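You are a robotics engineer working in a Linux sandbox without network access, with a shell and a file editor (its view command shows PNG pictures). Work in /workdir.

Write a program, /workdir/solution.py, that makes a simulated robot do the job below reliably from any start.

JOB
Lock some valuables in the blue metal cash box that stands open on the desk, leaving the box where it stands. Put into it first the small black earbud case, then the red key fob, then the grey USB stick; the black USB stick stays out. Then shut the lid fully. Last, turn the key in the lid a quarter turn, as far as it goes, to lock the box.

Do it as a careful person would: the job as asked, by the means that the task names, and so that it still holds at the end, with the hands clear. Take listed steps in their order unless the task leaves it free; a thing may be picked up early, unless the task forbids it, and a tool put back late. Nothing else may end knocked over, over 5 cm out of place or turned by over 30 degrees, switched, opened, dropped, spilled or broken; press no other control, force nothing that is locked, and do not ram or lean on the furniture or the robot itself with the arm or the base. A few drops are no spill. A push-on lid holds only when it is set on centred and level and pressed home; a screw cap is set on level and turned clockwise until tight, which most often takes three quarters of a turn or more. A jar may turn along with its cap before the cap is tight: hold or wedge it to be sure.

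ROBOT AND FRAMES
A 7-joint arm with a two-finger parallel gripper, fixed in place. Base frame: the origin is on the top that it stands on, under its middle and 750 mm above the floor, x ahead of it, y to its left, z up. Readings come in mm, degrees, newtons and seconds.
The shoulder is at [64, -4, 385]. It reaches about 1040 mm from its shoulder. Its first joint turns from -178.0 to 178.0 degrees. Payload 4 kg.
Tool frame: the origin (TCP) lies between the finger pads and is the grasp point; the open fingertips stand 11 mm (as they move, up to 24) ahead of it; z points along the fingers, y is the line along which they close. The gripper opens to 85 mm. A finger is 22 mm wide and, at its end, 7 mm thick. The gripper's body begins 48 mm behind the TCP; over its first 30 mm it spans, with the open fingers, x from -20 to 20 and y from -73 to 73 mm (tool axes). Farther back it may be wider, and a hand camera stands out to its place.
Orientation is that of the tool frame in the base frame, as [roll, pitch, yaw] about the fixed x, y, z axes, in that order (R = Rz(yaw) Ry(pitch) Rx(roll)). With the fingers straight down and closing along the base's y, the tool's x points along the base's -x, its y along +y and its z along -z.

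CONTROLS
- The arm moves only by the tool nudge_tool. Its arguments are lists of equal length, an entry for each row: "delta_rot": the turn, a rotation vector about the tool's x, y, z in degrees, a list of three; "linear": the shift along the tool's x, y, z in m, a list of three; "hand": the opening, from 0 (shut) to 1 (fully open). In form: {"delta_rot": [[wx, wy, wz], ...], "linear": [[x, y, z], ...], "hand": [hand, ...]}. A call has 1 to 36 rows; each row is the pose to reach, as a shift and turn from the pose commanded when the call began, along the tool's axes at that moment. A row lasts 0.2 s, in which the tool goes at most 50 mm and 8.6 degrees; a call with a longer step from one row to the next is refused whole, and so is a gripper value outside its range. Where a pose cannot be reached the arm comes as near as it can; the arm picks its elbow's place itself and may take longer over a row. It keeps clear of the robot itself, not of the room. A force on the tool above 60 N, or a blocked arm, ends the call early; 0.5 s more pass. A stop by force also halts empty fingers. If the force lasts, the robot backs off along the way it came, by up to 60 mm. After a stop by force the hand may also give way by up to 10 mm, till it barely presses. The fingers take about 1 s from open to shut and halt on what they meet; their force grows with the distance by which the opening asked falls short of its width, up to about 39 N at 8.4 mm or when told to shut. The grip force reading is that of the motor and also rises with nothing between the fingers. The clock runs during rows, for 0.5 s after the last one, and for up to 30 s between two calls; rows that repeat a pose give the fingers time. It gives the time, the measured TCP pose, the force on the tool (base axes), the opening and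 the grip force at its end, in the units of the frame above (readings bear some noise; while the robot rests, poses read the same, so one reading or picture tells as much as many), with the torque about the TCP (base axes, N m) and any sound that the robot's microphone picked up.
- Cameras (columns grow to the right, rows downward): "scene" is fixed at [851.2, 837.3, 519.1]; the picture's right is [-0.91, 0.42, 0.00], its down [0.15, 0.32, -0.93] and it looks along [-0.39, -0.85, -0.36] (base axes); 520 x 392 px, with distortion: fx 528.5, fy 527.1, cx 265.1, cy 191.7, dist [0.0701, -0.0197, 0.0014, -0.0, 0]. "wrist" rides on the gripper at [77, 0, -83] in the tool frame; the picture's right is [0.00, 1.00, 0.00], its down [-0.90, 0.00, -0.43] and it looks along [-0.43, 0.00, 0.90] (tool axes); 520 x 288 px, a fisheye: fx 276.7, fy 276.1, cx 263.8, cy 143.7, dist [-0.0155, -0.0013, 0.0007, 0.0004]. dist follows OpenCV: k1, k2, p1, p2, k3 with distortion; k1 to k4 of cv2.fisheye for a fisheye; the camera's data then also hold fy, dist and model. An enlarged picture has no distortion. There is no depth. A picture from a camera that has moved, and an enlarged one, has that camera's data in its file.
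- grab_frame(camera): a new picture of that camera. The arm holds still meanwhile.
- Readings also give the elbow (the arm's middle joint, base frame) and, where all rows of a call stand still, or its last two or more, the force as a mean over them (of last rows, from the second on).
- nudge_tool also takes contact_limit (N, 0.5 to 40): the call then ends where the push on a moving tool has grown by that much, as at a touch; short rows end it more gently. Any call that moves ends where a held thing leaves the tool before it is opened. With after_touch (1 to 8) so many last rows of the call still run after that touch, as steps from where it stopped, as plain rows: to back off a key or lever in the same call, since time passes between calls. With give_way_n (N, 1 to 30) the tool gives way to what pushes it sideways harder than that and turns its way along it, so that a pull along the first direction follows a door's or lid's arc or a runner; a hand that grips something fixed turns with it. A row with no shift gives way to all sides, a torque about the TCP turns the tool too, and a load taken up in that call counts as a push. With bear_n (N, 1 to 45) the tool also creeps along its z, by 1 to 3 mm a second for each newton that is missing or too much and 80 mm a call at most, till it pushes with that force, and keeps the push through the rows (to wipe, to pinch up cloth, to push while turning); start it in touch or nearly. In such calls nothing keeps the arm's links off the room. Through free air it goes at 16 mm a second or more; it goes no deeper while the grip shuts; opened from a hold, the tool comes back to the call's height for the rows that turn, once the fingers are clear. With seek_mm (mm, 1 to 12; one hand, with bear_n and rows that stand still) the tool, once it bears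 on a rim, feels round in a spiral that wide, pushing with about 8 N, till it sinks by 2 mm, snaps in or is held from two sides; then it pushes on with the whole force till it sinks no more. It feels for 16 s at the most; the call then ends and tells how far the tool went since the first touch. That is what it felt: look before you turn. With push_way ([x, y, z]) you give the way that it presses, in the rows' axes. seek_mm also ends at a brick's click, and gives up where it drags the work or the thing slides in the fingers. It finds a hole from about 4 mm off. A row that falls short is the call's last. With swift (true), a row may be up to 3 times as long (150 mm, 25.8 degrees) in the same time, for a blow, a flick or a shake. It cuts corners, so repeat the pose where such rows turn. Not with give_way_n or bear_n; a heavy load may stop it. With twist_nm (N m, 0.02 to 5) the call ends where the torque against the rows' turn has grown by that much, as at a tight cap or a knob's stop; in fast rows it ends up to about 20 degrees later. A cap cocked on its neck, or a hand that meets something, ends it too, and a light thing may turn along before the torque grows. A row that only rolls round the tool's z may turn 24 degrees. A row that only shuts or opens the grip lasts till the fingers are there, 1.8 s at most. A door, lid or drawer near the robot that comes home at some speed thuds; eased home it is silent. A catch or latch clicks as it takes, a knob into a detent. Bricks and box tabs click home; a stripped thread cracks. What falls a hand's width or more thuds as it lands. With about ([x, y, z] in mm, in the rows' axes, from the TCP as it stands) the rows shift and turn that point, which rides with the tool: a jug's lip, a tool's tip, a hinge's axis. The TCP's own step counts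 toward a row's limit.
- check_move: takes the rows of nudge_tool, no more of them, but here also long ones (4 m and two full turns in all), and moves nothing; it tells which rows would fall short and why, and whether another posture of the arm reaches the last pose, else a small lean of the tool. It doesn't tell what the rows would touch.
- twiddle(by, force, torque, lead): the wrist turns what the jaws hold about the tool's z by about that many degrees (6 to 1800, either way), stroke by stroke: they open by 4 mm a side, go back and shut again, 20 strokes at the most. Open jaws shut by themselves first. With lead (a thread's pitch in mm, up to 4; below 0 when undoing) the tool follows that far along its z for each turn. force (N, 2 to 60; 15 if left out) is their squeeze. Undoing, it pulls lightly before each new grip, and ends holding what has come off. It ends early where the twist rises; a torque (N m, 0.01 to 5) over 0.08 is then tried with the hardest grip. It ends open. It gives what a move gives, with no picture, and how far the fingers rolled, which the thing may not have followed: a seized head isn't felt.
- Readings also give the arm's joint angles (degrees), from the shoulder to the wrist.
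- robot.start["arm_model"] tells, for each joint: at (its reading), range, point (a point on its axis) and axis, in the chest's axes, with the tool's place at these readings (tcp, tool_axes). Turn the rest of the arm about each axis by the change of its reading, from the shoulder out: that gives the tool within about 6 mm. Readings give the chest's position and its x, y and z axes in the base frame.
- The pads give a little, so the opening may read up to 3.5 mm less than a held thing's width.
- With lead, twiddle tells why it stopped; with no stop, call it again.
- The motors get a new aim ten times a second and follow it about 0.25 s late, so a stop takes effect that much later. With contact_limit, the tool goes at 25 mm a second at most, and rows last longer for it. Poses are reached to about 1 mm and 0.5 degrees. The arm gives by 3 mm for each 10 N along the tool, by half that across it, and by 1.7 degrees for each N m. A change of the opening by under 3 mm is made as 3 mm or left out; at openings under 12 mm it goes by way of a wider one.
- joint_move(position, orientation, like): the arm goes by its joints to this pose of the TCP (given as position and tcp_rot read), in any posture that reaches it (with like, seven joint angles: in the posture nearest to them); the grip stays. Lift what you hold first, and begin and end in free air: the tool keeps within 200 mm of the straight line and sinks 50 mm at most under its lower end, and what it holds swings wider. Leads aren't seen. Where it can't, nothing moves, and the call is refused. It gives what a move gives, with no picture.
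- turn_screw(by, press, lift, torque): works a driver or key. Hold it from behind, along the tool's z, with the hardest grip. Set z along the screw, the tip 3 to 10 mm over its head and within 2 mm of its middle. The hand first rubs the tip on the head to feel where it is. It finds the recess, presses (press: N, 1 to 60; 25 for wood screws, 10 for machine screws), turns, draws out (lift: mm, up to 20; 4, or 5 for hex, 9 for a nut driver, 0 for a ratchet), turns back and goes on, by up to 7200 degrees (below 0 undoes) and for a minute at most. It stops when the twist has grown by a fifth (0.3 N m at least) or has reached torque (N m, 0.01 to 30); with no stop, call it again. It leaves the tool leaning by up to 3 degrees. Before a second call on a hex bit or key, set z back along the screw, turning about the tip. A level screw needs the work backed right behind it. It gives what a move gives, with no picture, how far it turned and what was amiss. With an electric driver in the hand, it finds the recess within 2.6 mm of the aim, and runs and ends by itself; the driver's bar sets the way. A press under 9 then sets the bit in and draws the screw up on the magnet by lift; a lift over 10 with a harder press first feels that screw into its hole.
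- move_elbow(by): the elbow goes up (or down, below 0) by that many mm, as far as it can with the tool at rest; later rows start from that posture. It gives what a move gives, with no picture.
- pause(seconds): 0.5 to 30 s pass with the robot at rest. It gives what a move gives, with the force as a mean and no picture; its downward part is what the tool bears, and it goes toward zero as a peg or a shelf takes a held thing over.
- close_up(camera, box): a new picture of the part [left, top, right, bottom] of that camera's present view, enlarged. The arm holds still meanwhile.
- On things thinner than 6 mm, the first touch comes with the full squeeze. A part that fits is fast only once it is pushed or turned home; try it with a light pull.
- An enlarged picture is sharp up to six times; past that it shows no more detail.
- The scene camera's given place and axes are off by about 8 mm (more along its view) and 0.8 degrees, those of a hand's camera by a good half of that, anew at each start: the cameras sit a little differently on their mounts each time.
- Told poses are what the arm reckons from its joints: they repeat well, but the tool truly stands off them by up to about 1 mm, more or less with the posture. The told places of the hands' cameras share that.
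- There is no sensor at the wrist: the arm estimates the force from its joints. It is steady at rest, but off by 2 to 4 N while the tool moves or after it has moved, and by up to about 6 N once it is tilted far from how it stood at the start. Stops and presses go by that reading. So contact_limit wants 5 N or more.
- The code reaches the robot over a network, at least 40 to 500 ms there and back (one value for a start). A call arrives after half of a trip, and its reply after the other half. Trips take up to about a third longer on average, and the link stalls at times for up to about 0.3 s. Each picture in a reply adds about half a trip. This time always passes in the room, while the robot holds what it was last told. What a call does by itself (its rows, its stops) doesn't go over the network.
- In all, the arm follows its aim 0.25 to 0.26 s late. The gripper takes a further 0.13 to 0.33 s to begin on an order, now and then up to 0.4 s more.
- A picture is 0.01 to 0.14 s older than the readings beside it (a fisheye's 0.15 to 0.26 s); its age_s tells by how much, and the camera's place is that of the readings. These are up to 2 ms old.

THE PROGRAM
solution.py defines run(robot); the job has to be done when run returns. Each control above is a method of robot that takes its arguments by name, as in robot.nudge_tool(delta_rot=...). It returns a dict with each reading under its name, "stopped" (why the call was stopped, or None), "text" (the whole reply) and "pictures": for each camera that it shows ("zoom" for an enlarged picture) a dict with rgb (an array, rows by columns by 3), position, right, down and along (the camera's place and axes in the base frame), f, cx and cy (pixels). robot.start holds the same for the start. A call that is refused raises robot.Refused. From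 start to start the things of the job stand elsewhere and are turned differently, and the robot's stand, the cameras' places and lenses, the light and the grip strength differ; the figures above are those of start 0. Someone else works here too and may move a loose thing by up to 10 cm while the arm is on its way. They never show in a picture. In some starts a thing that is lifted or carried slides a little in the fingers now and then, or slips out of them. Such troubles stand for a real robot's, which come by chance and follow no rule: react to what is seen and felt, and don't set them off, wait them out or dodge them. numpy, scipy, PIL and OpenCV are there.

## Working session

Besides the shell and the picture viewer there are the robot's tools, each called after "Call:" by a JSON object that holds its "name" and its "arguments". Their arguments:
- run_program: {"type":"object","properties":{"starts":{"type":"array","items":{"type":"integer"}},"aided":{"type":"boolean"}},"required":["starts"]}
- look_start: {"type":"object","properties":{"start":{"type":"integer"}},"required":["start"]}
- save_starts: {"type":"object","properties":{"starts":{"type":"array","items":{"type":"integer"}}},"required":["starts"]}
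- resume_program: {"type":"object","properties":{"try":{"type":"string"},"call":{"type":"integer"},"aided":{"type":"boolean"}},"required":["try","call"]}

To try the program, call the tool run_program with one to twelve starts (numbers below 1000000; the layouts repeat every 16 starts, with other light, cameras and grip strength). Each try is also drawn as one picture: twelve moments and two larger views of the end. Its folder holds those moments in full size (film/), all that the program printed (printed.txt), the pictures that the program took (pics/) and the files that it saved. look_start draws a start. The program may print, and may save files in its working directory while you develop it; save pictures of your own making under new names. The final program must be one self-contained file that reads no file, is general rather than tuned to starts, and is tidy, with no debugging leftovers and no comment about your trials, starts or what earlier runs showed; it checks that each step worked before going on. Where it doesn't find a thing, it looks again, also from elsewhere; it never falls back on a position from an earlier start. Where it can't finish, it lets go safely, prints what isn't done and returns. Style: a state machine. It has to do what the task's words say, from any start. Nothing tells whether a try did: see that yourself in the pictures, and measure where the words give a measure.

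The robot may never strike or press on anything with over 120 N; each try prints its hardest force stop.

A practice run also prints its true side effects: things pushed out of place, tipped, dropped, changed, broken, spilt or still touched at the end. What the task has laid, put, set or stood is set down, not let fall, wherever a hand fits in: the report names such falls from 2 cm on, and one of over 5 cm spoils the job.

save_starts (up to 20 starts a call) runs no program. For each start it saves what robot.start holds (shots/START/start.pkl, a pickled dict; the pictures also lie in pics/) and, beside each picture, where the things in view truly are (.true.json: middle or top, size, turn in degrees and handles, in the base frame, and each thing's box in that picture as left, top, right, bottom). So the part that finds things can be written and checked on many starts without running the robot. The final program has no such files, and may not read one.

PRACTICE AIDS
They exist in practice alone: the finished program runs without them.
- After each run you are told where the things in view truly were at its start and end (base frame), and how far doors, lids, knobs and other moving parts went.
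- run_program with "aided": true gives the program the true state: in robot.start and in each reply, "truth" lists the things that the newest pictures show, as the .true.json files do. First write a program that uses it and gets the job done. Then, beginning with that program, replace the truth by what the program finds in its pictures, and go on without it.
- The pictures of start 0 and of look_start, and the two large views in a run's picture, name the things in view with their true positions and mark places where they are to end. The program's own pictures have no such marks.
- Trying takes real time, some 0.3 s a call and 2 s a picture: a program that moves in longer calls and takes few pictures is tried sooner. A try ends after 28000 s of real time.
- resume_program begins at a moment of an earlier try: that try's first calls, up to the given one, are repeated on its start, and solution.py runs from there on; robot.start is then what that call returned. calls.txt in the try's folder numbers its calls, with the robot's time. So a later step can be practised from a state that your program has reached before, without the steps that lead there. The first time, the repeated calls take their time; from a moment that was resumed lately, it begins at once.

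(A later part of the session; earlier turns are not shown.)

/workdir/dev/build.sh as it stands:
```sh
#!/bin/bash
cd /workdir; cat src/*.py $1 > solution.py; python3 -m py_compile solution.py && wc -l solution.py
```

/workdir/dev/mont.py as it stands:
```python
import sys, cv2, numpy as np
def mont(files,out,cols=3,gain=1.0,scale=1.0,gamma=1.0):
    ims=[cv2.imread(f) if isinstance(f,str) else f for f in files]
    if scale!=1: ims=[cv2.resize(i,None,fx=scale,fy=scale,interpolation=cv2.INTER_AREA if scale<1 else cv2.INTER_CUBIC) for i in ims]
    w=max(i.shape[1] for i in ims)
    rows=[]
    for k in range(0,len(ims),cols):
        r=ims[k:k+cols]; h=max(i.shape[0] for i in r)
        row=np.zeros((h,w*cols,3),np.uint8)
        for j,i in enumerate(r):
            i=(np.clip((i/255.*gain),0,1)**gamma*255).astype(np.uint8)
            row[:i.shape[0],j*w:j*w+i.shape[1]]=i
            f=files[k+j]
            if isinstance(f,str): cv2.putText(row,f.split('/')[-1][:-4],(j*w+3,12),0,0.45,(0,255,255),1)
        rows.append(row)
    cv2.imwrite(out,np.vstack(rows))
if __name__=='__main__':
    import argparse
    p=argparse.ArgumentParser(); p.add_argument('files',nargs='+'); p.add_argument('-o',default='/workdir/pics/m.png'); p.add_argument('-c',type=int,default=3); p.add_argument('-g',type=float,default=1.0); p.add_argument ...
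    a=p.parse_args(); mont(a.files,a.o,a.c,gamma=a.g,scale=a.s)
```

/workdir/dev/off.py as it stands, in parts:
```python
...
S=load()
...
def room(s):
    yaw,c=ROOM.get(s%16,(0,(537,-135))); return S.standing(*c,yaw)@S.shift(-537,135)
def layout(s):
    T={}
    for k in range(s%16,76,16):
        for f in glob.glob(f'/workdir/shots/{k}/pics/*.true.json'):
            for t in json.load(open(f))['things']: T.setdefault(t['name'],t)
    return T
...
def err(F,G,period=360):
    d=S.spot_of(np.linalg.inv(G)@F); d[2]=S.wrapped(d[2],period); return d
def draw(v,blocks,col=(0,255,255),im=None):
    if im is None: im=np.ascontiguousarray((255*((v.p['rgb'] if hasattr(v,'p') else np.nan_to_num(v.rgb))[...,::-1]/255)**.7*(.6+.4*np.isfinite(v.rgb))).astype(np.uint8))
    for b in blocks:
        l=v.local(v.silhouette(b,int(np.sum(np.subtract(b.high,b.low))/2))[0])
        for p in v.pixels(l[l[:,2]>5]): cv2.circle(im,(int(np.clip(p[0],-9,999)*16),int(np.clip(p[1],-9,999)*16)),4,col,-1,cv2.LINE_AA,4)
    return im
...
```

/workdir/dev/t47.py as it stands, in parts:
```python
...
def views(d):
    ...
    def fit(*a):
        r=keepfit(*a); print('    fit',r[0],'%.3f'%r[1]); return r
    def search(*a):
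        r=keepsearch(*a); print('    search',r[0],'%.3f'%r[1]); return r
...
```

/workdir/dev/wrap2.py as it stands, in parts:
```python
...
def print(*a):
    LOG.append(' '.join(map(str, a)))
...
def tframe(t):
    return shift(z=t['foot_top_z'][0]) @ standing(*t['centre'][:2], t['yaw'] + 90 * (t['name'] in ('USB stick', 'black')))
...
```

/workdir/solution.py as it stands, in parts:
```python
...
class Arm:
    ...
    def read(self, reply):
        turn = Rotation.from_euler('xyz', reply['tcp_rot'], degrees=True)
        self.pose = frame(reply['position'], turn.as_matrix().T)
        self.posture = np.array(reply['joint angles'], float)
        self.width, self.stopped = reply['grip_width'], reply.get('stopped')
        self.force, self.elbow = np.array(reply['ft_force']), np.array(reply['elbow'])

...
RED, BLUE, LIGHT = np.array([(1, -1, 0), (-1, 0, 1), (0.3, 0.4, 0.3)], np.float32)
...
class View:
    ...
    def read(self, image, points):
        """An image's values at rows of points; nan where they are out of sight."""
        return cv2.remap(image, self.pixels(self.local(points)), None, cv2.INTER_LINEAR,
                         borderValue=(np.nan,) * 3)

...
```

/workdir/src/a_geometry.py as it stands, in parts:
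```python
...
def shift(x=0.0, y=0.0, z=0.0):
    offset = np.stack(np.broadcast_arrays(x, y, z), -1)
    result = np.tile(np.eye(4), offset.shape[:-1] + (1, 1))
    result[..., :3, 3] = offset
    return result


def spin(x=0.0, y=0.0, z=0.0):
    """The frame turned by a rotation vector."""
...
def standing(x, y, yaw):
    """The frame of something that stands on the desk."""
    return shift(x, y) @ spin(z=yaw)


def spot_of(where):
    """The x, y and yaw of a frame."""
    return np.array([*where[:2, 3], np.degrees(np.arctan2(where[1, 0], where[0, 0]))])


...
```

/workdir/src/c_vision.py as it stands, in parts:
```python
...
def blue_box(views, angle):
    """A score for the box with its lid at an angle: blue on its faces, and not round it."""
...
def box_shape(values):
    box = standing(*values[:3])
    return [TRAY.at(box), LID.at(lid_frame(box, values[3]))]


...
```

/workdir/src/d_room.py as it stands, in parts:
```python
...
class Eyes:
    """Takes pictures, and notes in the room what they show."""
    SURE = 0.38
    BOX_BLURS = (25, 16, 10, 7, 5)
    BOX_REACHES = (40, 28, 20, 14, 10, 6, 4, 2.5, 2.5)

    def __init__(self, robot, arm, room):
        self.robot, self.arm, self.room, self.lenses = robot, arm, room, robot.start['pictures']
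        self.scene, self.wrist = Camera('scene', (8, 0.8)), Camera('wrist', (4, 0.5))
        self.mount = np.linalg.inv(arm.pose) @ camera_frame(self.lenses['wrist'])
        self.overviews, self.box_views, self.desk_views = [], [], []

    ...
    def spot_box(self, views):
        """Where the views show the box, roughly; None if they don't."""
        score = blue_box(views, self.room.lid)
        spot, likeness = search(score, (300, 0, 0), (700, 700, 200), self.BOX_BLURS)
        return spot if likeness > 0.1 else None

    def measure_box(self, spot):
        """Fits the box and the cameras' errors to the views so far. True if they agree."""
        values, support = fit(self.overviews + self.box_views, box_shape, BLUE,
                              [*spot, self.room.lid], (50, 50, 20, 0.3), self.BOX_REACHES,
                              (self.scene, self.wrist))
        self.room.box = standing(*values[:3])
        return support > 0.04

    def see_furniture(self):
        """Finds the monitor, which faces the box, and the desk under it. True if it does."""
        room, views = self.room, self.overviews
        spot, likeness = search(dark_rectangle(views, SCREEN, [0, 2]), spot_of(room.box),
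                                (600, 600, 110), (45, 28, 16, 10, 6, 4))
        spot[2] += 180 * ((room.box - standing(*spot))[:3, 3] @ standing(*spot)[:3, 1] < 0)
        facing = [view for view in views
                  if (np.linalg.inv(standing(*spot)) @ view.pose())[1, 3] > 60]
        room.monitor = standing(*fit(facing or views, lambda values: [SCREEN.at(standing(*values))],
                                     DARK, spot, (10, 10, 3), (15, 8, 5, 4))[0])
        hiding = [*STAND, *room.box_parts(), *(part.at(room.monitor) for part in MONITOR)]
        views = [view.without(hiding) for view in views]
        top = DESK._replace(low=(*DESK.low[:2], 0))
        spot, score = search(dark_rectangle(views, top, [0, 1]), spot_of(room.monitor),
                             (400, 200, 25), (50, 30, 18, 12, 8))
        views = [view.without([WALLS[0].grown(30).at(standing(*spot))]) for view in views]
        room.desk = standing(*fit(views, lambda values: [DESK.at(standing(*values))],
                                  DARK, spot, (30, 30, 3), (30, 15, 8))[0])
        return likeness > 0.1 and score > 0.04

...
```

```bash
cd /workdir && cat src/b_motion.py; cat dev/off.py; cat dev/brief.py; cat dev/trays.py; nproc
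```

```text
# ------------------------------------------------------------------ motion

FULL_OPENING = 85
NO_LOAD = np.zeros((0, 4))
BODY_BALLS = np.array([(0, 0, -122, 42), (0, 0, -160, 42), (0, 0, -200, 42), (0, 0, -238, 44),
                       (0, 0, -275, 50), (0, 0, -310, 58), (-40, 0, -98, 24), (83, 0, -100, 22),
                       (55, 0, -112, 16), (58, -25, -152, 26), (58, 25, -152, 26)], float)


def fingertip(width):
    """How far the fingertips stand ahead of the TCP."""
    return np.sqrt(57 ** 2 - (width / 2 - 6) ** 2) - 33


def finger_balls(width):
    """Balls (x, y, z, radius) in the tool frame that cover the fingers and the palm."""
    tip, half = fingertip(width), width / 2
    quarter = np.array([(7.5, half + 3.5, tip - 3.5, 3.5), (4, half + 7, tip - 18, 7),
                        (4, half + 7, tip - 29, 7), (9, half + 25, tip - 48, 9),
                        (7, 50 + width / 12, -62 - width / 4, 14)])
    palm = [(0, y, -71, 24) for y in (-22, 0, 22)]
    return np.vstack([quarter * (x, y, 1, 1) for x in (-1, 1) for y in (-1, 1)] + [palm])


def pinch(height, tilt, lean, width):
    """The tool frame that grips a thing of this height and width, in the frame of its foot.

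    The fingertips reach nearly to the ground; tilted ones take it near their low corner.
    """
    slant, room = np.radians(np.abs(tilt)) + 1e-9, 0.4 * height
    corner = np.minimum(11, room / 2 / np.sin(slant))
    depth = (room - corner * np.sin(slant)) / np.cos(slant)
    rise = height / 2 + width / 2 * np.sin(np.radians(np.abs(lean)))
    return (shift(z=rise) @ DOWN @ spin(y=tilt)
            @ shift(np.sign(tilt) * (11 - corner), 0, depth - fingertip(width)) @ spin(x=lean))


def hand_clearance(tools, width, load, blocks):
    """How near the hand and its load come to the blocks, and its body to the desk."""
    balls = np.vstack([BODY_BALLS, finger_balls(width), load])
    centres = placed(tools, balls[:, :3])
    gaps = centres[..., 2].copy()
    gaps[:, len(BODY_BALLS):] += 35
    for block in blocks:
        np.minimum(gaps, block.distance(centres), out=gaps)
    return (gaps - balls[:, 3]).min(1)


class Chain:
    """The arm's kinematics, for many postures at a time."""
    SWIVEL = 2  # the joint that rolls the upper arm
    FOREARM = np.array([(0.17, 46), (0.34, 46), (0.5, 46), (0.67, 48), (0.84, 54), (1, 68)])
    UPPER_ARM = np.array([(0.15, 55), (0.3, 50), (0.45, 50)])

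    def __init__(self, start):
        model, chest = start['arm_model'], frame(start['chest position'], start['chest axes'])
        self.zero = np.array(model['at'], float)
        self.low, self.high = np.transpose(model['range'])
        self.points = placed(chest, model['point'])
        self.axes = np.array(model['axis']) @ chest[:3, :3].T
        self.axes /= norms(self.axes)[:, None]
        self.tool = chest @ frame(model['tcp'], model['tool_axes'])

    def forward(self, postures):
        """The tool frames, and the joints' points and axes."""
        moved, points, axes = np.eye(4)[None], [], []
        for point, axis, angle in zip(self.points, self.axes, np.radians(postures - self.zero).T):
            cross = np.cross(np.eye(3), axis)
            twist = np.zeros((4, 4))
            twist[:3, :3], twist[:3, 3] = cross, -cross @ point
            moved = moved @ (np.eye(4) + np.sin(angle)[:, None, None] * twist
                             + (1 - np.cos(angle))[:, None, None] * (twist @ twist))
            points.append(moved[:, :3, :3] @ point + moved[:, :3, 3])
            axes.append(moved[:, :3, :3] @ axis)
        return moved @ self.tool, np.stack(points, 1), np.stack(axes, 1)

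    def solve(self, postures, goals, steps, keep_swivel=False):
        """The postures nearest to the given ones that reach the goals, and which of them do."""
        for _ in range(steps):
            tools, points, axes = self.forward(postures)
            turn = turn_vector(goals[:, :3, :3] @ np.swapaxes(tools[:, :3, :3], 1, 2))
            miss = np.hstack([(goals[:, :3, 3] - tools[:, :3, 3]) / 1000, np.radians(turn)])
            effect = np.dstack([np.cross(axes, tools[:, None, :3, 3] - points) / 1000, axes])
            effect[:, self.SWIVEL] *= not keep_swivel
            square = np.swapaxes(effect, 1, 2) @ effect + 1e-4 * np.eye(6)
            change = np.degrees(effect @ np.linalg.solve(square, miss[..., None]))[..., 0]
            postures = postures + change / np.maximum(1, np.abs(change).max(1)[:, None] / 30)
        return postures, (np.abs(miss).max(1) < 3e-4) & (self.slack(postures) > 0.7)

    def slack(self, postures):
        """How far the nearest joint is from its limit."""
        return np.minimum(postures - self.low, self.high - postures).min(1)

    def reach(self, goals, swivel):
        """Postures for the goals with the elbow up, and swung aside by `swivel`."""
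        wrist = placed(goals, [(0, 0, -310)])[:, 0] - self.points[0]
        bearing = np.degrees(np.arctan2(wrist[:, 1], wrist[:, 0]))
        yaw = np.degrees(np.arctan2(-goals[:, 0, 1], goals[:, 1, 1]))
        postures = np.tile([0.0, 30, 0, 90, 0, 60, 0], (len(goals), 1))
        postures[:, 0], postures[:, 4] = bearing + 0.6 * swivel, -0.6 * swivel
        postures[:, self.SWIVEL], postures[:, 6] = swivel, 180 - bearing + yaw
        return wrapped(self.solve(postures, goals, 12, keep_swivel=True)[0])

    def upright(self, posture):
        """A posture near this one with the upper arm upright, so that it can roll on the spot."""
        out = self.forward(posture[None])[0][0, :2, 3] - self.points[0, :2]
        swivel = np.clip(posture[0] - np.degrees(np.arctan2(out[1], out[0])), -170, 170)
        return np.array([posture[0], 0, swivel, 90, 0, 90, posture[6]])

    def clearance(self, postures, blocks):
        """The least distance of the arm's links from the blocks."""
        joints = self.forward(postures)[1]
        shoulder, elbow, wrist = (joints[:, None, k] for k in (1, 3, 5))
        centres = np.hstack([wrist + self.FOREARM[:, :1] * (elbow - wrist),
                             elbow + self.UPPER_ARM[:, :1] * (shoulder - elbow)])
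        gaps = np.min([block.distance(centres) for block in blocks], 0)
        return (gaps - np.r_[self.FOREARM[:, 1], self.UPPER_ARM[:, 1]]).min(1)


class Planner:
    """Chooses postures, and ways between them, that keep clear of the room."""
    LEVERS = np.array([9, 9, 5, 7, 4, 5, 1.5])  # mm that the arm sweeps for a degree of each joint
    SWIVELS = (0, -30, 30, -40, 40, -50, 50, -60, 60)

    def __init__(self, chain, room):
        self.chain, self.room = chain, room

    def choose(self, moves, penalties, now, width, load=NO_LOAD, blocks=None, least=2, ample=60):
        """The best of many moves, each a row of tool frames: its index, first posture and cost.

        `blocks` holds the obstacles for each step of a move, where they are not the room's.
        The hand needs a gap of `least`, and gains nothing by more than `ample`.
        """
        blocks = blocks or [self.room.blocks()] * moves.shape[1]
        index, gaps = np.arange(len(moves)), np.full(len(moves), float(ample))
        for step in reversed(range(len(blocks))):
            gaps = np.minimum(gaps, hand_clearance(moves[index, step], width, load, blocks[step]))
            index, gaps = self.remaining(gaps > least, index, gaps)
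        costs = penalties[index] + 100 / np.maximum(gaps, 1)
        for batch in np.array_split(np.argsort(costs), len(costs) // 600 + 1):
            with contextlib.suppress(NoRoom):
                return self.choose_posture(moves, index[batch], costs[batch], now, blocks)
        raise NoRoom('the arm has no room there')

    def choose_posture(self, moves, index, costs, now, blocks):
        """Adds to the costs of some moves what they ask of the arm, and gives the best."""
        chain = self.chain
        each, swivel = combinations(range(len(index)), self.SWIVELS).astype(int)
        index, costs = index[each], costs[each] + np.abs(swivel) / 20
        first, reached = chain.solve(chain.reach(moves[index, 0], swivel), moves[index, 0], 2)
        index, first, costs = self.remaining(reached, index, first, costs)
        postures, costs = first, costs + norms((first - now) * self.LEVERS) / 250
        for step, obstacles in enumerate(blocks):
            postures, reached = chain.solve(postures, moves[index, step], 6)
            gaps, slack = chain.clearance(postures, obstacles), chain.slack(postures)
            costs += (200 / np.clip(gaps, 1, 80) + 10 / np.clip(slack, 1, 10)) / len(blocks)
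            index, first, postures, costs = self.remaining(reached & (gaps > 12),
                                                           index, first, postures, costs)
        best = costs.argmin()
        return index[best], first[best], costs[best]

    @staticmethod
    def remaining(good, *arrays):
        if not good.any():
            raise NoRoom('the hand has no room there')
        return [array[good] for array in arrays]

    def route(self, start, goal, width, load=NO_LOAD):
        """Postures from start to goal; a load is kept low and away from the desk's edge."""
        blocks = self.room.blocks()
        nodes = np.array([start, goal])

        def survey(postures):
            tools = self.chain.forward(postures)[0]
            return tools[:, :3, 3], np.minimum(hand_clearance(tools, width, load, blocks),
                                               self.chain.clearance(postures, blocks) - 10)

        def rates(postures):
            places, gaps = survey(postures)
            rate = 1 + (35 / np.maximum(gaps, 3)) ** 2 + np.maximum(70 - places[:, 2], 0) / 5
            if len(load):
                rate += places[:, 2] / 50 + self.room.exposure(places) / 20
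            return np.where(gaps > least, rate, np.inf)

        least = min(12, survey(nodes)[1].min() - 1.5)
        for spread in (100, 160, 240):
            nodes = np.vstack([nodes, self.scatter(start, goal, spread)])
            nodes = nodes[rates(nodes) < np.inf]
            path = self.cheapest(nodes, rates)
            if path is not None:
                break
        else:
            raise NoRoom('there is no free way')
        for spread in (70, 45, 25) if len(load) else ():
            near = np.linspace(path[:-1], path[1:], 80).reshape(-1, 7)
            near += RANDOM.normal(size=near.shape) * spread / self.LEVERS
            near = near[(self.chain.slack(near) > 1) & (rates(near) < np.inf)]
            path = self.cheapest(np.vstack([start, goal, path[1:-1], near]), rates, len(path))
        return path

    def scatter(self, start, goal, spread):
        """Postures round the direct way; half of them are raised and drawn in to the robot."""
        postures = start + RANDOM.uniform(size=(2400, 1)) * (goal - start)
        tools, noise = self.chain.forward(postures)[0], RANDOM.normal(size=(7, 2400)) * spread
        out = tools[::2, :2, 3] - self.chain.points[0, :2]
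        tools[::2, :2, 3] += out * (RANDOM.uniform(110, 280, 1200) / norms(out) - 1)[:, None]
        tools[::2, 2, 3], noise[:2, ::2] = RANDOM.uniform(150, 450, 1200), noise[:2, ::2] / 3
        tools = shift(*noise[:3]) @ tools @ spin(*noise[3:6] / [[8], [8], [3]])
        tools[:, 2, 3] = 70 + np.abs(tools[:, 2, 3] - 70)
        postures[:, Chain.SWIVEL] += noise[6] / 8
        postures = self.chain.solve(postures, tools, 6, keep_swivel=True)[0]
        return np.clip(postures, self.chain.low + 2, self.chain.high - 2)

    def cheapest(self, nodes, rates, linked=2):
        """The cheapest path from node 0 to node 1, or None. The first nodes are linked to all,
        the others to their neighbours. A link is checked only once it promises a cheap path."""
        scaled, node_rates = nodes * self.LEVERS, rates(nodes)
        near = spatial.cKDTree(scaled).query(scaled, min(len(nodes), 20))[1]
        pairs = np.column_stack([np.repeat(np.arange(len(nodes)), near.shape[1]), near.ravel()])
        pairs = np.vstack([pairs, combinations(range(linked), range(len(nodes))).T.astype(int)])
        a, b = np.unique(np.sort(pairs[pairs[:, 0] != pairs[:, 1]]), axis=0).T
        lengths, unchecked = norms(scaled[a] - scaled[b]), np.ones(len(a), bool)
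        costs = lengths * (node_rates[a] + node_rates[b]) / 2.3 + 100
        while True:
            graph = sparse.csr_matrix((costs, (a, b)), (len(nodes),) * 2)
            totals, previous = sparse.csgraph.dijkstra(graph, False, [0, 1], True)
            through = costs + np.minimum(totals[0, a] + totals[1, b], totals[0, b] + totals[1, a])
            if totals[0, 1] == np.inf:
                return None
            if not unchecked[through < totals[0, 1] + 0.01].any():
                break
            links = np.flatnonzero(unchecked)[np.argsort(through[unchecked])[:80]]
            ways = [np.linspace(nodes[a[k]], nodes[b[k]], int(lengths[k] / 14) + 3) for k in links]
            found = np.split(rates(np.vstack(ways)), np.cumsum([len(way) for way in ways])[:-1])
            costs[links] = lengths[links] * [part.mean() for part in found] + 100
            unchecked[links] = False
        path = [0]
        while path[-1] != 1:
            path.append(previous[1, path[-1]])
        return nodes[path]


class Arm:
    """The robot's controls and readings."""

    def __init__(self, robot):
        self.robot, self.chain = robot, Chain(robot.start)
        self.read(robot.start)
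        self.aim, self.opening, self.load = self.pose, min(self.width, FULL_OPENING), NO_LOAD

    def read(self, reply):
        turn = Rotation.from_euler('xyz', reply['tcp_rot'], degrees=True)
        self.pose = frame(reply['position'], turn.as_matrix().T)
        self.posture = np.array(reply['joint angles'], float)
        self.width, self.stopped = reply['grip_width'], reply.get('stopped')
        self.force, self.elbow = np.array(reply['ft_force']), np.array(reply['elbow'])

    def outline(self):
        """Clouds of points that cover the hand and its load."""
        balls, corners = finger_balls(self.width), combinations((-1, 1), (-1, 1), (-1, 1)).T
        fingers = balls[:-3].reshape(2, 2, -1, 4).swapaxes(0, 1)
        groups = [*fingers[:, :, :3], *fingers[:, :, 2:], balls[balls[:, 2] < -60], self.load]
        clouds = [group[..., None, :3] + (0.8 * group[..., None, 3:] + 4) * corners
                  for group in groups if len(group)]
        return [placed(self.pose, cloud.reshape(-1, 3)) for cloud in clouds]

    def follow(self, poses, **options):
        """Goes through the poses, one a row. True unless the robot stopped early."""
        for first in range(0, len(poses), 36):
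            rows = np.linalg.inv(self.aim) @ np.array(poses[first:first + 36])
            self.read(self.robot.nudge_tool(
                delta_rot=turn_vector(rows).tolist(), linear=(rows[:, :3, 3] / 1000).tolist(),
                hand=[self.opening / FULL_OPENING] * len(rows), **options))
            self.aim = self.pose if self.stopped else self.aim @ rows[-1]
            if self.stopped:
                return False
        return True

    def line(self, goal, pace=20, **options):
        """Goes straight to a pose, by `pace` mm a row."""
        step = np.linalg.inv(self.aim) @ goal
        turn = turn_vector(step)
        count = int(max(norms(step[:3, 3]) / pace, norms(turn) / 5)) + 1
        parts = np.r_[np.arange(1, count + 1) / count, 1]
        return self.follow(self.aim @ shift(*np.outer(step[:3, 3], parts))
                           @ spin(*np.outer(turn, parts)), **options)

    def grip(self, opening):
        self.opening = float(np.clip(opening, 0, FULL_OPENING))
        self.follow([self.aim] * 4)

    def joint_move(self, pose, posture):
        angles = Rotation.from_matrix(pose[:3, :3]).as_euler('xyz', degrees=True)
        self.read(self.robot.joint_move(position=pose[:3, 3].tolist(), orientation=angles.tolist(),
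                                        like=posture.tolist()))
        self.aim = self.pose if self.stopped else pose

    def swing(self, path):
        """Goes by the joints along a path of postures. True unless it stopped or strayed."""
        for start, end in zip(path, path[1:]):
            pieces = int(np.abs((end - start) / (30, 30, 30, 40, 40, 40, 75)).max()) + 1
            for before, after in itertools.pairwise(np.linspace(start, end, pieces + 1)):
                poses, joints, _ = self.chain.forward(np.linspace(before, after, 25))
                try:
                    self.joint_move(poses[-1], after)
                except self.robot.Refused:
                    self.follow([*poses, poses[-1]])
                if (self.stopped or norms(self.elbow - joints[-1, 3]) > 45
                        or norms(self.pose[:3, 3] - poses[-1, :3, 3]) > 5):
                    return False
        return True


import sys,glob,pickle,json,numpy as np,cv2,types
np.set_printoptions(precision=1,suppress=True,linewidth=170)
def load():
    m=types.ModuleType('S'); sys.modules['S']=m
    exec(compile(''.join(open(f).read() for f in sorted(glob.glob('/workdir/src/*.py'))),'S','exec'),m.__dict__); return m
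S=load()
ROOM={4:(-45,(320,-440)),8:(-90,(-135,-537)),11:(-90,(-35,-537)),9:(0,(487,-135)),12:(0,(487,-135)),13:(0,(487,-135))}
def room(s):
    yaw,c=ROOM.get(s%16,(0,(537,-135))); return S.standing(*c,yaw)@S.shift(-537,135)
def layout(s):
    T={}
    for k in range(s%16,76,16):
        for f in glob.glob(f'/workdir/shots/{k}/pics/*.true.json'):
            for t in json.load(open(f))['things']: T.setdefault(t['name'],t)
    return T
def tframe(t): return S.standing(*t['centre'][:2],t['yaw'])
def undist(p):
    K=np.array([[p['f'],0,p['cx']],[0,p.get('fy',p['f']),p['cy']],[0,0,1]]); q=dict(p); h,w=p['rgb'].shape[:2]
    if p['model']=='fisheye':
        N=np.array([[190,0,260],[0,190,h/2],[0,0,1.]]); m=cv2.fisheye.initUndistortRectifyMap(K,np.array(p['dist']),np.eye(3),N,(w,h),cv2.CV_32FC1)
    else:
        N=np.array([[p['f'],0,p['cx']],[0,p['f'],p['cy']],[0,0,1.]]); m=cv2.initUndistortRectifyMap(K,np.array(p['dist']),np.eye(3),N,(w,h),cv2.CV_32FC1)
    q.update(rgb=cv2.remap(p['rgb'],*m,cv2.INTER_LINEAR,borderMode=cv2.BORDER_REPLICATE),f=N[0,0],cx=N[0,2],cy=N[1,2]); return q
def err(F,G,period=360):
    d=S.spot_of(np.linalg.inv(G)@F); d[2]=S.wrapped(d[2],period); return d
def draw(v,blocks,col=(0,255,255),im=None):
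    if im is None: im=np.ascontiguousarray((255*((v.p['rgb'] if hasattr(v,'p') else np.nan_to_num(v.rgb))[...,::-1]/255)**.7*(.6+.4*np.isfinite(v.rgb))).astype(np.uint8))
    for b in blocks:
        l=v.local(v.silhouette(b,int(np.sum(np.subtract(b.high,b.low))/2))[0])
        for p in v.pixels(l[l[:,2]>5]): cv2.circle(im,(int(np.clip(p[0],-9,999)*16),int(np.clip(p[1],-9,999)*16)),4,col,-1,cv2.LINE_AA,4)
    return im
def runlog(name):
    L=pickle.load(open(glob.glob(f'/workdir/runs/{name}*/log.pkl')[0],'rb'))
    cams={'scene':S.Camera('scene',(8,.8)),'wrist':S.Camera('wrist',(4,.5))}; V=[]
    for p in L['pics']:
        p['rgb']=cv2.imdecode(p['rgb'],1)
        v=S.View(cams[p['camera']],p,S.Arm.outline(types.SimpleNamespace(pose=p['pose'],width=p['width'],load=p['load']))); v.p=p; V.append(v)
    return V,L
def label(im,t): cv2.putText(im,str(t),(4,16),0,.55,(0,255,255),1); return im
from mont import mont

RUNS=[d.split('/')[-2] for d in sorted(glob.glob('/workdir/runs/*/log.pkl'))]
def calibrated(name):
    V,L=runlog(name)
    W=[v for v in V if v.p['tag'] in('SURVEY','CALIBRATE')]; T=tframe(W[-1].p['T']['cash box'])
    cams=sorted({v.camera for v in W},key=lambda c:c.name)
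    val,q=S.fit(W,S.box_shape,S.BLUE,np.r_[S.spot_of(T),100],(50,50,20,3),(12,7,4,2.5,2.5),cams)
    return V,L,val
GOOD=[r for r in RUNS if r not in ('014_start1','014_start2','014_start5')]
def truth(v,n):
    t=v.p['T'][n]; return S.shift(z=t['foot_top_z'][0])@S.standing(*t['centre'][:2],t['yaw']+90*(n in('USB stick','black')))
def ortho(v,F,z,half=60,res=.5):
    a=np.arange(-half,half,res); P=np.stack([*np.meshgrid(a,-a),np.full((len(a),)*2,z)],-1)
    return v.read(v.rgb,S.placed(F,P))
def show(rgb,gain=None):
    g=gain or 70/(np.nanmedian(rgb)+1)
    return np.ascontiguousarray(np.clip(np.nan_to_num(rgb[...,::-1]*g),0,255).astype(np.uint8))
def true_room(name,val):
    R=room(int(name.split('start')[1])); rm=S.Room(); rm.box=S.standing(*val[:3]); rm.monitor=R@S.shift(537,-109); rm.desk=R@S.shift(445,-65); return rm
UNIQ=[r for r in GOOD if r not in('014_start4','014_start8','014_start9')]
import sys,re,glob
for pat in sys.argv[1:]:
  for d in sorted(glob.glob(f'/workdir/runs/{pat}*/log.txt')):
    L=open(d).read().split('\n'); st=[l.split()[0] for l in L if re.match(r'[A-Z_]+ \d',l)]
    ab={'SURVEY':'S','CALIBRATE':'Cal','FIND':'F','APPROACH':'A','GRASP':'G','CARRY':'C','SET_DOWN':'D','CHECK_THING':'T|','CLOSE_LID':'L','CHECK_LID':'l','CHECK_KEY':'k','TURN_KEY':'K','GIVE_UP':'X'}
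    print(d.split('/')[-2],''.join(ab.get(s,s) for s in st),'looks',sum('see the black' in l for l in L))
    for l in L:
        if 'left the tool' in l or 'Stopped' in l or 'Trouble' in l or 'REFUSED' in l or 'Not ' in l or 'Error' in l or 'thud' in l or ('MOVED' in l and 'GRASP' not in l) or ('STOP' in l and 'force on the tool changed' not in l): print('   ',l.strip()[:140])
        if 'slid' in l:
            v=[float(x) for x in re.findall(r'slid \[(.*)\]',l)[0].split()]
            if max(map(abs,v))>4: print('    slid',v,l.split()[1])
import sys,glob,json,cv2,numpy as np
rows=[]
for d in sorted(glob.glob(f'/workdir/runs/{sys.argv[1]}*'),key=lambda d:int(d.split('start')[1])):
    F=sorted(glob.glob(d+'/pics/*zoom.json'),key=lambda f:int(f.split('/')[-1].split('_')[0])); J=[json.load(open(f)) for f in F]
    scene=np.array(json.load(open(d+'/pics/000_scene.json'))['position']); far=[np.linalg.norm(np.array(j['position'])-scene)>5 for j in J]
    pick=[F[i] for i in range(2,len(F)) if far[i] and not far[i-1] and far[i-2] and np.linalg.norm(np.subtract(J[i]['position'],J[i-2]['position']))<1]
    print(d.split('/')[-1],len(pick),end='; ')
    ims=[]
    for f in pick[:4]:
        im=cv2.imread(f[:-4]+'png'); h,w=im.shape[:2]; im=im[h//12:-h//12,w//12:-w//12]; im=(255*(im/255.)**.6).astype(np.uint8); ims.append(cv2.resize(im,(200,200),interpolation=cv2.INTER_AREA))
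    ims+=[ims[0]*0]*(4-len(ims)); r=np.hstack(ims); cv2.putText(r,d.split('start')[1],(4,18),0,.6,(0,255,255),2); rows.append(r)
if len(rows)%2: rows.append(rows[0]*0)
cv2.imwrite('/workdir/pics/x.png',np.vstack([np.hstack(rows[i:i+2]) for i in range(0,len(rows),2)]))
2
```

```bash
cd /workdir/dev && cat > t48.py <<'EOF'
from t47 import *
for d in sorted(os.path.basename(f) for f in glob.glob('/workdir/runs/03[78]_*')) if (os:=__import__('os')) else []:
    job,V=views(d); e=job.eyes; s=int(d.split('start')[1]); T=tframe(layout(s)['cash box'])
    W=V[:9]; e.overviews+=[W[i] for i in(0,1,2,4,6,8)]; e.box_views+=[W[i] for i in(3,5,7)]
    vs=[v for v in e.overviews+e.box_views if v.camera is e.wrist]; sc=S.blue_box(vs,100)
    out=[]
    for k in range(3):
        spot,l=S.search(sc,(300,0,0),(700,700,200),e.BOX_BLURS); out.append(f'{err(S.standing(*spot),T)} {l:.3f}')
    t,lt=S.search(sc,S.spot_of(T),(25,25,12),e.BOX_BLURS[2:])
    print(d,' | '.join(out),'   near truth',err(S.standing(*t),T),'%.3f'%lt,flush=True)
EOF
OMP_NUM_THREADS=1 timeout 560 python3 t48.py
```

```text
037_start100 [-0.8 -0.9 -0.8] 0.543 | [-2.7 -0.8 -1.2] 0.541 | [-1.7 -0.9 -0.9] 0.544    near truth [-1.4 -1.  -0.8] 0.543
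037_start101 [ 0.2 -3.7 -0.3] 0.419 | [-0.4 -3.  -0.8] 0.421 | [ 0.5 -3.2 -0.2] 0.420    near truth [-0.2 -3.  -0.7] 0.421
037_start102 [-1.9 -2.3 -0.7] 0.494 | [-2.8 -1.7 -1.2] 0.495 | [-2.3 -1.8 -1.2] 0.494    near truth [-1.6 -1.2 -0.7] 0.494
037_start103 [-1.7  8.9  4.1] 0.340 | [-0.2  8.7  4.5] 0.338 | [-1.   8.6  4.3] 0.341    near truth [-1.   8.3  4.3] 0.340
037_start104 [ 1.2 -1.3  0.9] 0.386 | [ 0.9 -1.8  0.8] 0.385 | [ 1.  -2.1  0.7] 0.384    near truth [ 0.9 -1.6  1. ] 0.386
037_start105 [ 2.  -0.7  0.3] 0.432 | [ 1.4 -0.3 -0.1] 0.432 | [ 0.8 -0.3  0.1] 0.432    near truth [ 1.3 -0.5 -0. ] 0.432
037_start106 [-4.2  2.  -0.7] 0.499 | [-4.4  1.7 -0.8] 0.498 | [-4.8  2.5 -0.5] 0.497    near truth [-4.4  2.2 -0.6] 0.499
037_start107 [ 9.6 -2.9  4.2] 0.327 | [-1.3 -0.5 -0.6] 0.455 | [-1.1 -0.4  0.1] 0.453    near truth [-0.6 -0.6 -0.3] 0.456
037_start108 [-2.4 -3.9  0.9] 0.364 | [-3.  -3.8  0.7] 0.362 | [-2.3 -3.8  0.9] 0.364    near truth [-2.4 -3.5  0.8] 0.363
037_start109 [ 2.1  4.6 -1.3] 0.283 | [ 4.7  5.7 -0.2] 0.284 | [3.9 5.6 0.2] 0.284    near truth [ 3.8  5.5 -0.2] 0.285
037_start110 [ 0.6 -0.2 -0.5] 0.373 | [ 0.5 -0.5 -0.5] 0.373 | [ 0.7 -0.5 -0.5] 0.373    near truth [ 0.3 -0.3 -0.7] 0.374
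037_start111 [-1.1  1.  -0. ] 0.385 | [-0.9  1.4 -0. ] 0.383 | [-1.6  1.2 -0.2] 0.384    near truth [-1.9  1.9 -0.4] 0.386
038_start112 [-0.1 -0.1  0.2] 0.358 | [ 0.3 -0.4  0.7] 0.360 | [ 0.7 -1.   0.7] 0.360    near truth [ 0.3 -0.4  0.5] 0.360
038_start113 [-1.9 -1.8 -2.7] 0.495 | [-2.6 -1.7 -2.9] 0.496 | [-2.7 -1.1 -2.9] 0.495    near truth [-2.8 -1.6 -3. ] 0.496
038_start114 [ 10.1 167.4 172.2] 0.267 | [  9.2 167.9 172. ] 0.268 | [  8.5 168.2 171.8] 0.267    near truth [-1.5 -3.6  0.1] 0.265
038_start115 [-1.8 -2.  -0.3] 0.394 | [-1.1 -1.7 -0. ] 0.389 | [-2.4 -1.9 -0.6] 0.395    near truth [-1.9 -2.1 -0.3] 0.394
038_start121 [-2.2 -0.6 -0.1] 0.520 | [-2.3 -2.4  0.3] 0.518 | [-2.  -0.9 -0. ] 0.520    near truth [-2.4 -0.7 -0.1] 0.520
038_start126 [5.1 2.2 1.2] 0.379 | [4.6 1.6 0.8] 0.378 | [4.6 2.3 1.2] 0.379    near truth [4.8 2.3 1.1] 0.379
038_start136 [ 1.1 -0.1  0.8] 0.438 | [-0.2  0.1  0.5] 0.434 | [0.7 0.4 0.5] 0.437    near truth [ 0.8 -0.4  0.6] 0.437
038_start140 [  -2.4  172.6 -179.4] 0.319 | [  -2.8  172.8 -179.4] 0.318 | [  -2.7  172.4 -179.1] 0.318    near truth [0.8 0.5 0.1] 0.312
```

```bash
cd /workdir/dev && cat > t49.py <<'EOF'
from t47 import *
ims=[]
for d in ('038_start114','038_start140'):
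    job,V=views(d); e=job.eyes; s=int(d.split('start')[1]); T=tframe(layout(s)['cash box'])
    W=V[:9]; e.overviews+=[W[i] for i in(0,1,2,4,6,8)]; e.box_views+=[W[i] for i in(3,5,7)]
    vs=[v for v in e.overviews+e.box_views if v.camera is e.wrist]; sc=S.blue_box(vs,100)
    spot,l=S.search(sc,(300,0,0),(700,700,200),e.BOX_BLURS)
    for v in [W[i] for i in (0,1,2,3,4,5,6,7)]:
        im=draw(v,S.box_shape([*spot,100]),(0,0,255)); im=draw(v,S.box_shape([*S.spot_of(T),100]),(0,255,0),im)
        ims.append(cv2.resize(im,(400,260),interpolation=cv2.INTER_AREA))
cv2.imwrite('/workdir/pics/x.png',np.vstack([np.hstack(ims[i:i+4]) for i in range(0,16,4)]))
EOF
OMP_NUM_THREADS=1 python3 t49.py
```

```text
(no output)
```

View /workdir/pics/x.png

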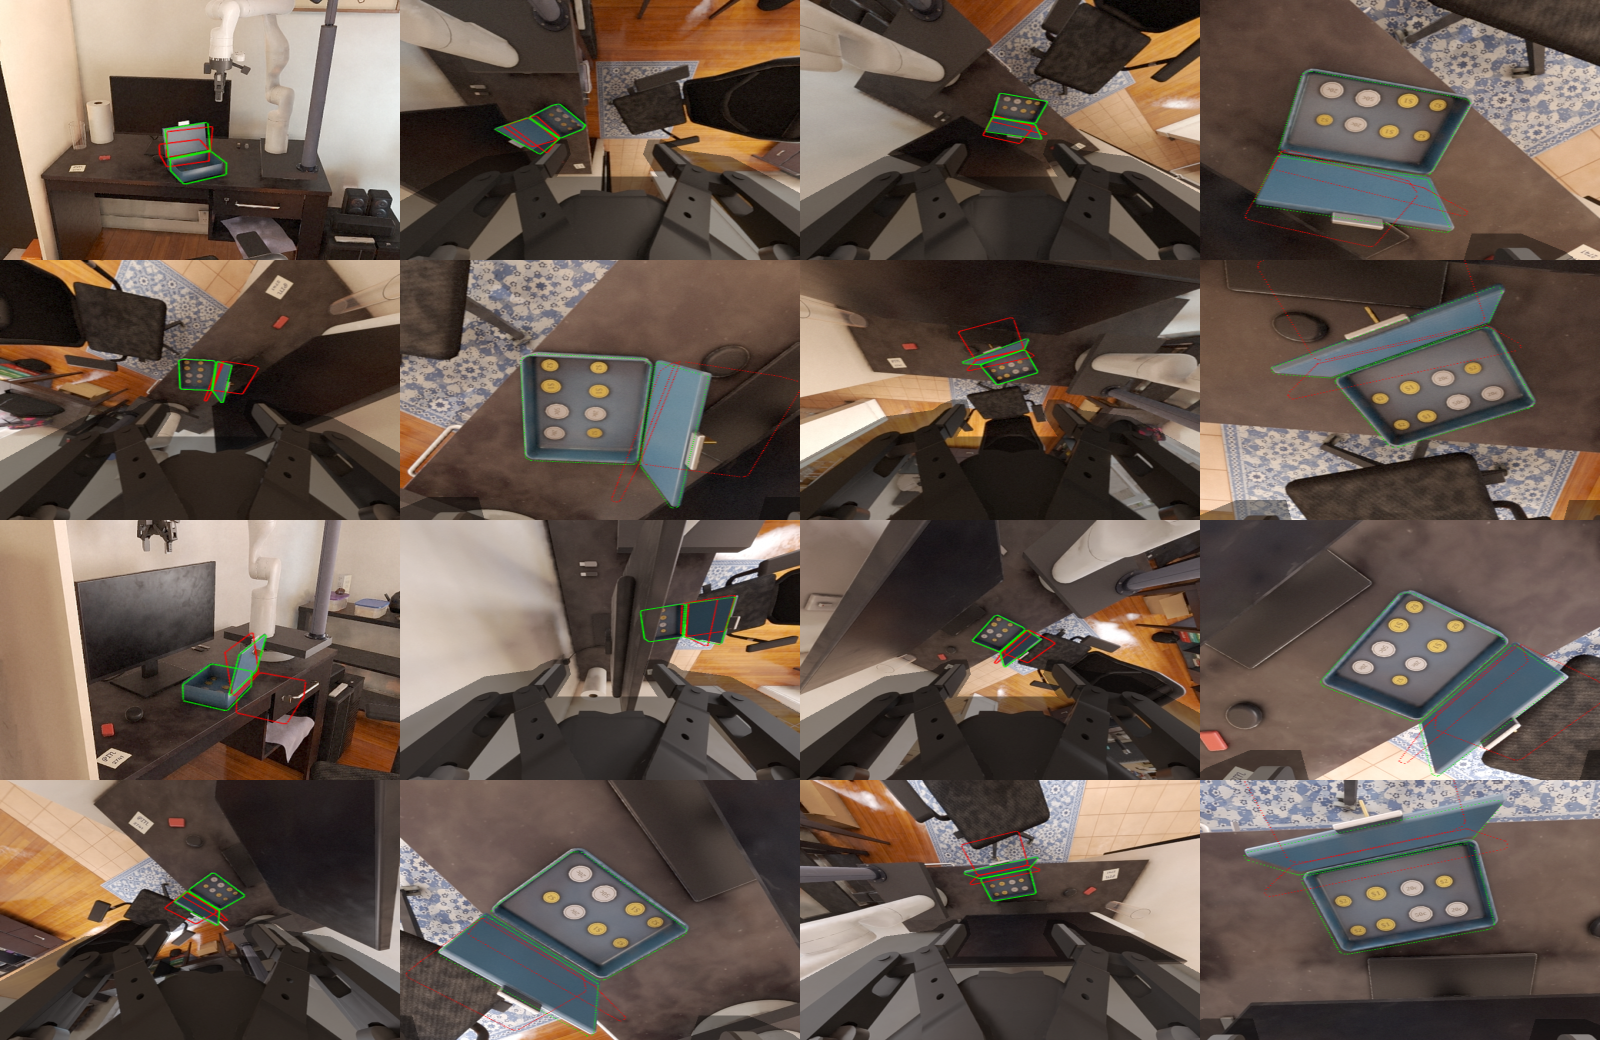

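```bash
cd /workdir/dev && cat > t50.py <<'EOF'
from t47 import *
import os,time
for d in sorted(os.path.basename(f) for f in glob.glob('/workdir/runs/03[78]_*')):
    job,V=views(d); e=job.eyes; s=int(d.split('start')[1]); T=tframe(layout(s)['cash box'])
    W=V[:9]; e.overviews+=[W[i] for i in(0,1,2,4,6,8)]; e.box_views+=[W[i] for i in(3,5,7)]
    vs=[v for v in e.overviews+e.box_views if v.camera is e.wrist]; sc=S.blue_box(vs,100)
    spot,l=S.search(sc,(300,0,0),(700,700,200),e.BOX_BLURS)
    other=S.spot_of(S.standing(*spot)@S.shift(y=170)@S.spin(z=180))
    out=[]; t0=time.time()
    for g in (spot,other):
        val,q=S.fit(e.overviews+e.box_views,S.box_shape,S.BLUE,[*g,100],(50,50,20,.3),e.BOX_REACHES[:6])
        out.append(f'{err(S.standing(*val[:3]),T)} {q:.3f}')
    t1=time.time()-t0
    for g in (spot,other):
        e.scene.error=np.zeros(6); e.wrist.error=np.zeros(6)
        val,q=S.fit(e.overviews+e.box_views,S.box_shape,S.BLUE,[*g,100],(50,50,20,.3),e.BOX_REACHES,(e.scene,e.wrist))
        out.append(f'{err(S.standing(*val[:3]),T)} {q:.3f}')
    print(d,' | '.join(out),'%.1fs'%t1,flush=True)
EOF
OMP_NUM_THREADS=1 timeout 560 python3 t50.py
```

```text
037_start100 [-2.  -1.1  0.1] 0.051 | [ 19.  179.3 179.9] 0.011 | [-1.5 -0.7 -0.1] 0.107 | [  24.4  173.4 -179.8] 0.024 0.5s
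037_start101 [ 0.2 -3.   0.1] 0.049 | [ -11.1  179.7 -178.4] 0.012 | [-0.1 -0.8 -0.2] 0.113 | [   2.1  179.  -180. ] 0.022 0.5s
037_start102 [-4.  -4.6  0.2] 0.048 | [ -0.7 174.5 179.3] 0.017 | [ 0.9 -1.5  0.6] 0.119 | [   0.9  175.  -179.3] 0.038 0.4s
037_start103 [2.8 4.4 1.3] 0.035 | [  0.2 182.2 179.4] 0.013 | [0.3 1.3 0.4] 0.089 | [  -0.9  188.7 -179.2] 0.017 0.5s
037_start104 [ 0.4 -0.9  1.5] 0.035 | [   0.5  159.1 -179.3] 0.020 | [ 0.3 -0.1  0.6] 0.117 | [  -0.6  166.1 -179.2] 0.023 0.5s
037_start105 [-0.2 -2.3 -0.7] 0.041 | [  -9.   183.2 -177.6] 0.019 | [1.5 1.  0.3] 0.118 | [  -5.8  179.2 -179.6] 0.034 0.5s
037_start106 [ 0.3 -1.9  0. ] 0.048 | [  5.  179.6 173.8] 0.012 | [-0.7  0.7  0.4] 0.108 | [   3.3  180.9 -179.9] 0.028 0.5s
037_start107 [ 0.2  0.2 -0.1] 0.079 | [   4.6  178.  -178.7] 0.016 | [ 0.  -0.1 -0.1] 0.112 | [ -7.5 176.4 179.8] 0.038 0.5s
037_start108 [4.  0.3 2.6] 0.037 | [ -2.4 161.2 179. ] 0.012 | [-0.6 -0.4  0.1] 0.116 | [-14.1 165.3 178.1] 0.011 0.4s
037_start109 [ 5.5 -3.6 -0.3] 0.035 | [  0.4 190.5 179.5] 0.013 | [ 0.4 -0.3 -0.1] 0.102 | [ -1.5 180.9 179. ] 0.020 0.4s
037_start110 [-0.3 -1.2 -0.3] 0.040 | [ -2.4 175.7 179.5] 0.027 | [ 0.3  0.  -0.2] 0.098 | [ -3.2 176.2 179.5] 0.025 0.4s
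037_start111 [-2.3  1.1 -0.9] 0.039 | [ 10.  180.1 179.9] 0.023 | [-0.1  0.1 -0.1] 0.085 | [ -0.7 179.5 179.9] 0.023 0.5s
038_start112 [1.7 0.7 0.8] 0.041 | [  3.6 169.1 178.7] 0.018 | [-0.4  0.  -0.6] 0.110 | [  -3.4  170.8 -179.8] 0.022 0.5s
038_start113 [-0.5 -2.  -1.1] 0.059 | [   2.9  166.9 -179. ] 0.020 | [ 0.9 -1.7 -0.3] 0.136 | [ -0.3 177.  180. ] 0.036 0.5s
038_start114 [ 15.3 184.7 168. ] 0.007 | [-0.3  0.7  0.3] 0.048 | [ -9.  181.9 179.9] 0.030 | [-0.3 -1.   0. ] 0.100 0.5s
038_start115 [-4.  -5.4 -0.4] 0.035 | [ 13.5 164.8 172.9] 0.009 | [-1.4 -1.9 -0.1] 0.112 | [ 11.2 175.5 179.9] 0.023 0.5s
038_start121 [-3.5 -2.1  0.2] 0.039 | [   0.4  175.2 -172.9] 0.010 | [-0.7 -0.1 -0. ] 0.118 | [ -27.8  166.1 -179.8] 0.022 0.5s
038_start126 [ 1.   5.2 -0.1] 0.043 | [   3.5  190.  -174.4] 0.010 | [-0.3 -0.9 -0.2] 0.112 | [ 16.2 183.8 179.8] 0.030 0.5s
038_start136 [ 2.2 -3.2 -0.1] 0.034 | [  -3.4  164.3 -179.1] 0.010 | [-0.1  0.2  0.4] 0.112 | [  2.8 168.3 179.9] 0.022 0.4s
038_start140 [  2.8 180.4 179.4] 0.007 | [ 3.  -0.3  1.3] 0.035 | [  -4.9  178.8 -179.7] 0.026 | [0.8 0.5 0.2] 0.106 0.5s
```

```bash
cd /workdir && cp -r src src_before_flip && python3 - <<'EOF'
p='src/d_room.py'; s=open(p).read()
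old=s[s.index('    def measure_box(self, spot):'):s.index('    def see_furniture(self):')]
new='''    def measure_box(self, spot):
        """Fits the box and the cameras' errors to the views so far. True if they agree.

        The lid's blue can pass for the tray's, so the box is also tried on the lid's other side.
        """
        errors, best = (self.scene.error, self.wrist.error), errors_only
'''
new='''    def measure_box(self, spot):
        """Fits the box and the cameras' errors to the views so far. True if they agree.

        The lid's blue can pass for the tray's, so the box is also tried on the lid's other side.
        """
        errors = self.scene.error, self.wrist.error
        fits = [(self.LEAST_SUPPORT, None, *errors)]
        for guess in (spot, spot_of(standing(*spot) @ shift(y=175) @ spin(z=180))):
            self.scene.error, self.wrist.error = errors
            values, support = fit(self.overviews + self.box_views, box_shape, BLUE,
                                  [*guess, self.room.lid], (50, 50, 20, 0.3), self.BOX_REACHES,
                                  (self.scene, self.wrist))
            fits.append((support, standing(*values[:3]), self.scene.error, self.wrist.error))
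        _, self.room.box, self.scene.error, self.wrist.error = max(fits, key=lambda row: row[0])
        return self.room.box is not None

'''
s=s.replace(old,new).replace("    SURE = 0.38\n","    SURE = 0.38           # the likeness from which a thing counts as seen\n    LEAST_SUPPORT = 0.04  # the share of the box's outline that the views have to support\n")
open(p,'w').write(s)
EOF
dev/build.sh && awk 'length>100' solution.py | wc -l; cd dev && cat > t51.py <<'EOF'
from t47 import *
import os,time
for d in sorted(os.path.basename(f) for f in glob.glob('/workdir/runs/03[78]_*')):
    job,V=views(d); e=job.eyes; s=int(d.split('start')[1]); T=tframe(layout(s)['cash box'])
    W=V[:9]; e.overviews+=[W[i] for i in(0,1,2,4,6,8)]; e.box_views+=[W[i] for i in(3,5,7)]
    spot=e.spot_box([v for v in e.overviews+e.box_views if v.camera is e.wrist])
    ok=spot is not None and e.measure_box(spot) and e.see_furniture()
    print(d,ok,'box',err(job.room.box,T),'monitor',err(job.room.monitor,room(s)@S.shift(537,-109)),'desk',err(job.room.desk,room(s)@S.shift(445,-65)),flush=True)
EOF
OMP_NUM_THREADS=1 timeout 560 python3 t51.py
```

```text
1382 solution.py
0
037_start100 True box [-1.5 -0.7 -0.1] monitor [ 3.3 -0.2 -0.3] desk [-4.   3.7  0.2]
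037_start101 True box [-0.1 -0.8 -0.2] monitor [ 1.2  0.6 -0.3] desk [0.9 6.2 0. ]
037_start102 True box [ 0.9 -1.5  0.6] monitor [0.7 1.  0.6] desk [-9.2  6.8 -0.3]
037_start103 True box [0.3 1.3 0.4] monitor [-0.3 -0.5  0.3] desk [-3.6  3.8 -0.1]
037_start104 True box [ 0.3 -0.2  0.6] monitor [ 1.1 -0.4  0.2] desk [-3.4  5.1  0.1]
037_start105 True box [1.5 1.  0.3] monitor [ 0.7 -2.5  0.1] desk [-7.2  3.3 -0. ]
037_start106 True box [-0.7  0.7  0.4] monitor [ 2.9 -0.5 -0.3] desk [-9.8  1.7  0.4]
037_start107 True box [ 0.  -0.1 -0.1] monitor [ 1.5 -3.5 -0.2] desk [-3.5  3.1 -0.2]
037_start108 True box [-0.6 -0.4  0.1] monitor [ 1.3 -2.2  0.4] desk [-3.4  3.2 -0.1]
037_start109 True box [ 0.4 -0.3 -0.1] monitor [1.5 2.8 0.9] desk [-3.7  3.9 -0.4]
037_start110 True box [ 0.3  0.  -0.2] monitor [ 2.  -0.8 -0.6] desk [-5.7  3.5 -0.1]
037_start111 True box [-0.   0.1 -0.1] monitor [ 1.7 -3.8 -0.6] desk [-7.7  3.9 -0.2]
038_start112 True box [-0.4  0.  -0.6] monitor [ 0.9 -1.  -0.1] desk [-4.5  5.1 -0.4]
038_start113 True box [ 0.9 -1.7 -0.3] monitor [-1.5  0.3 -0.1] desk [-7.2  4.9 -0. ]
038_start114 True box [-0.3 -1.   0. ] monitor [ 0.8 -2.3 -0.1] desk [-0.8  4.8 -0.2]
038_start115 True box [-1.4 -1.9 -0.1] monitor [-4.9 -8.3  2.5] desk [-3.6  4.9 -0.1]
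038_start121 True box [-0.7 -0.1 -0. ] monitor [ 1.1 -2.  -0.5] desk [ 0.5  7.1 -0.5]
038_start126 True box [-0.3 -0.9 -0.2] monitor [-0.9 -2.7 -0. ] desk [-8.6  3.6 -0.3]
038_start136 True box [-0.1  0.2  0.4] monitor [-1.9 -2.7  0.3] desk [-6.8  3.6  0. ]
038_start140 True box [0.7 0.5 0.1] monitor [-0.8 -3.7  0.3] desk [  2.5 -15.9   2.5]
```

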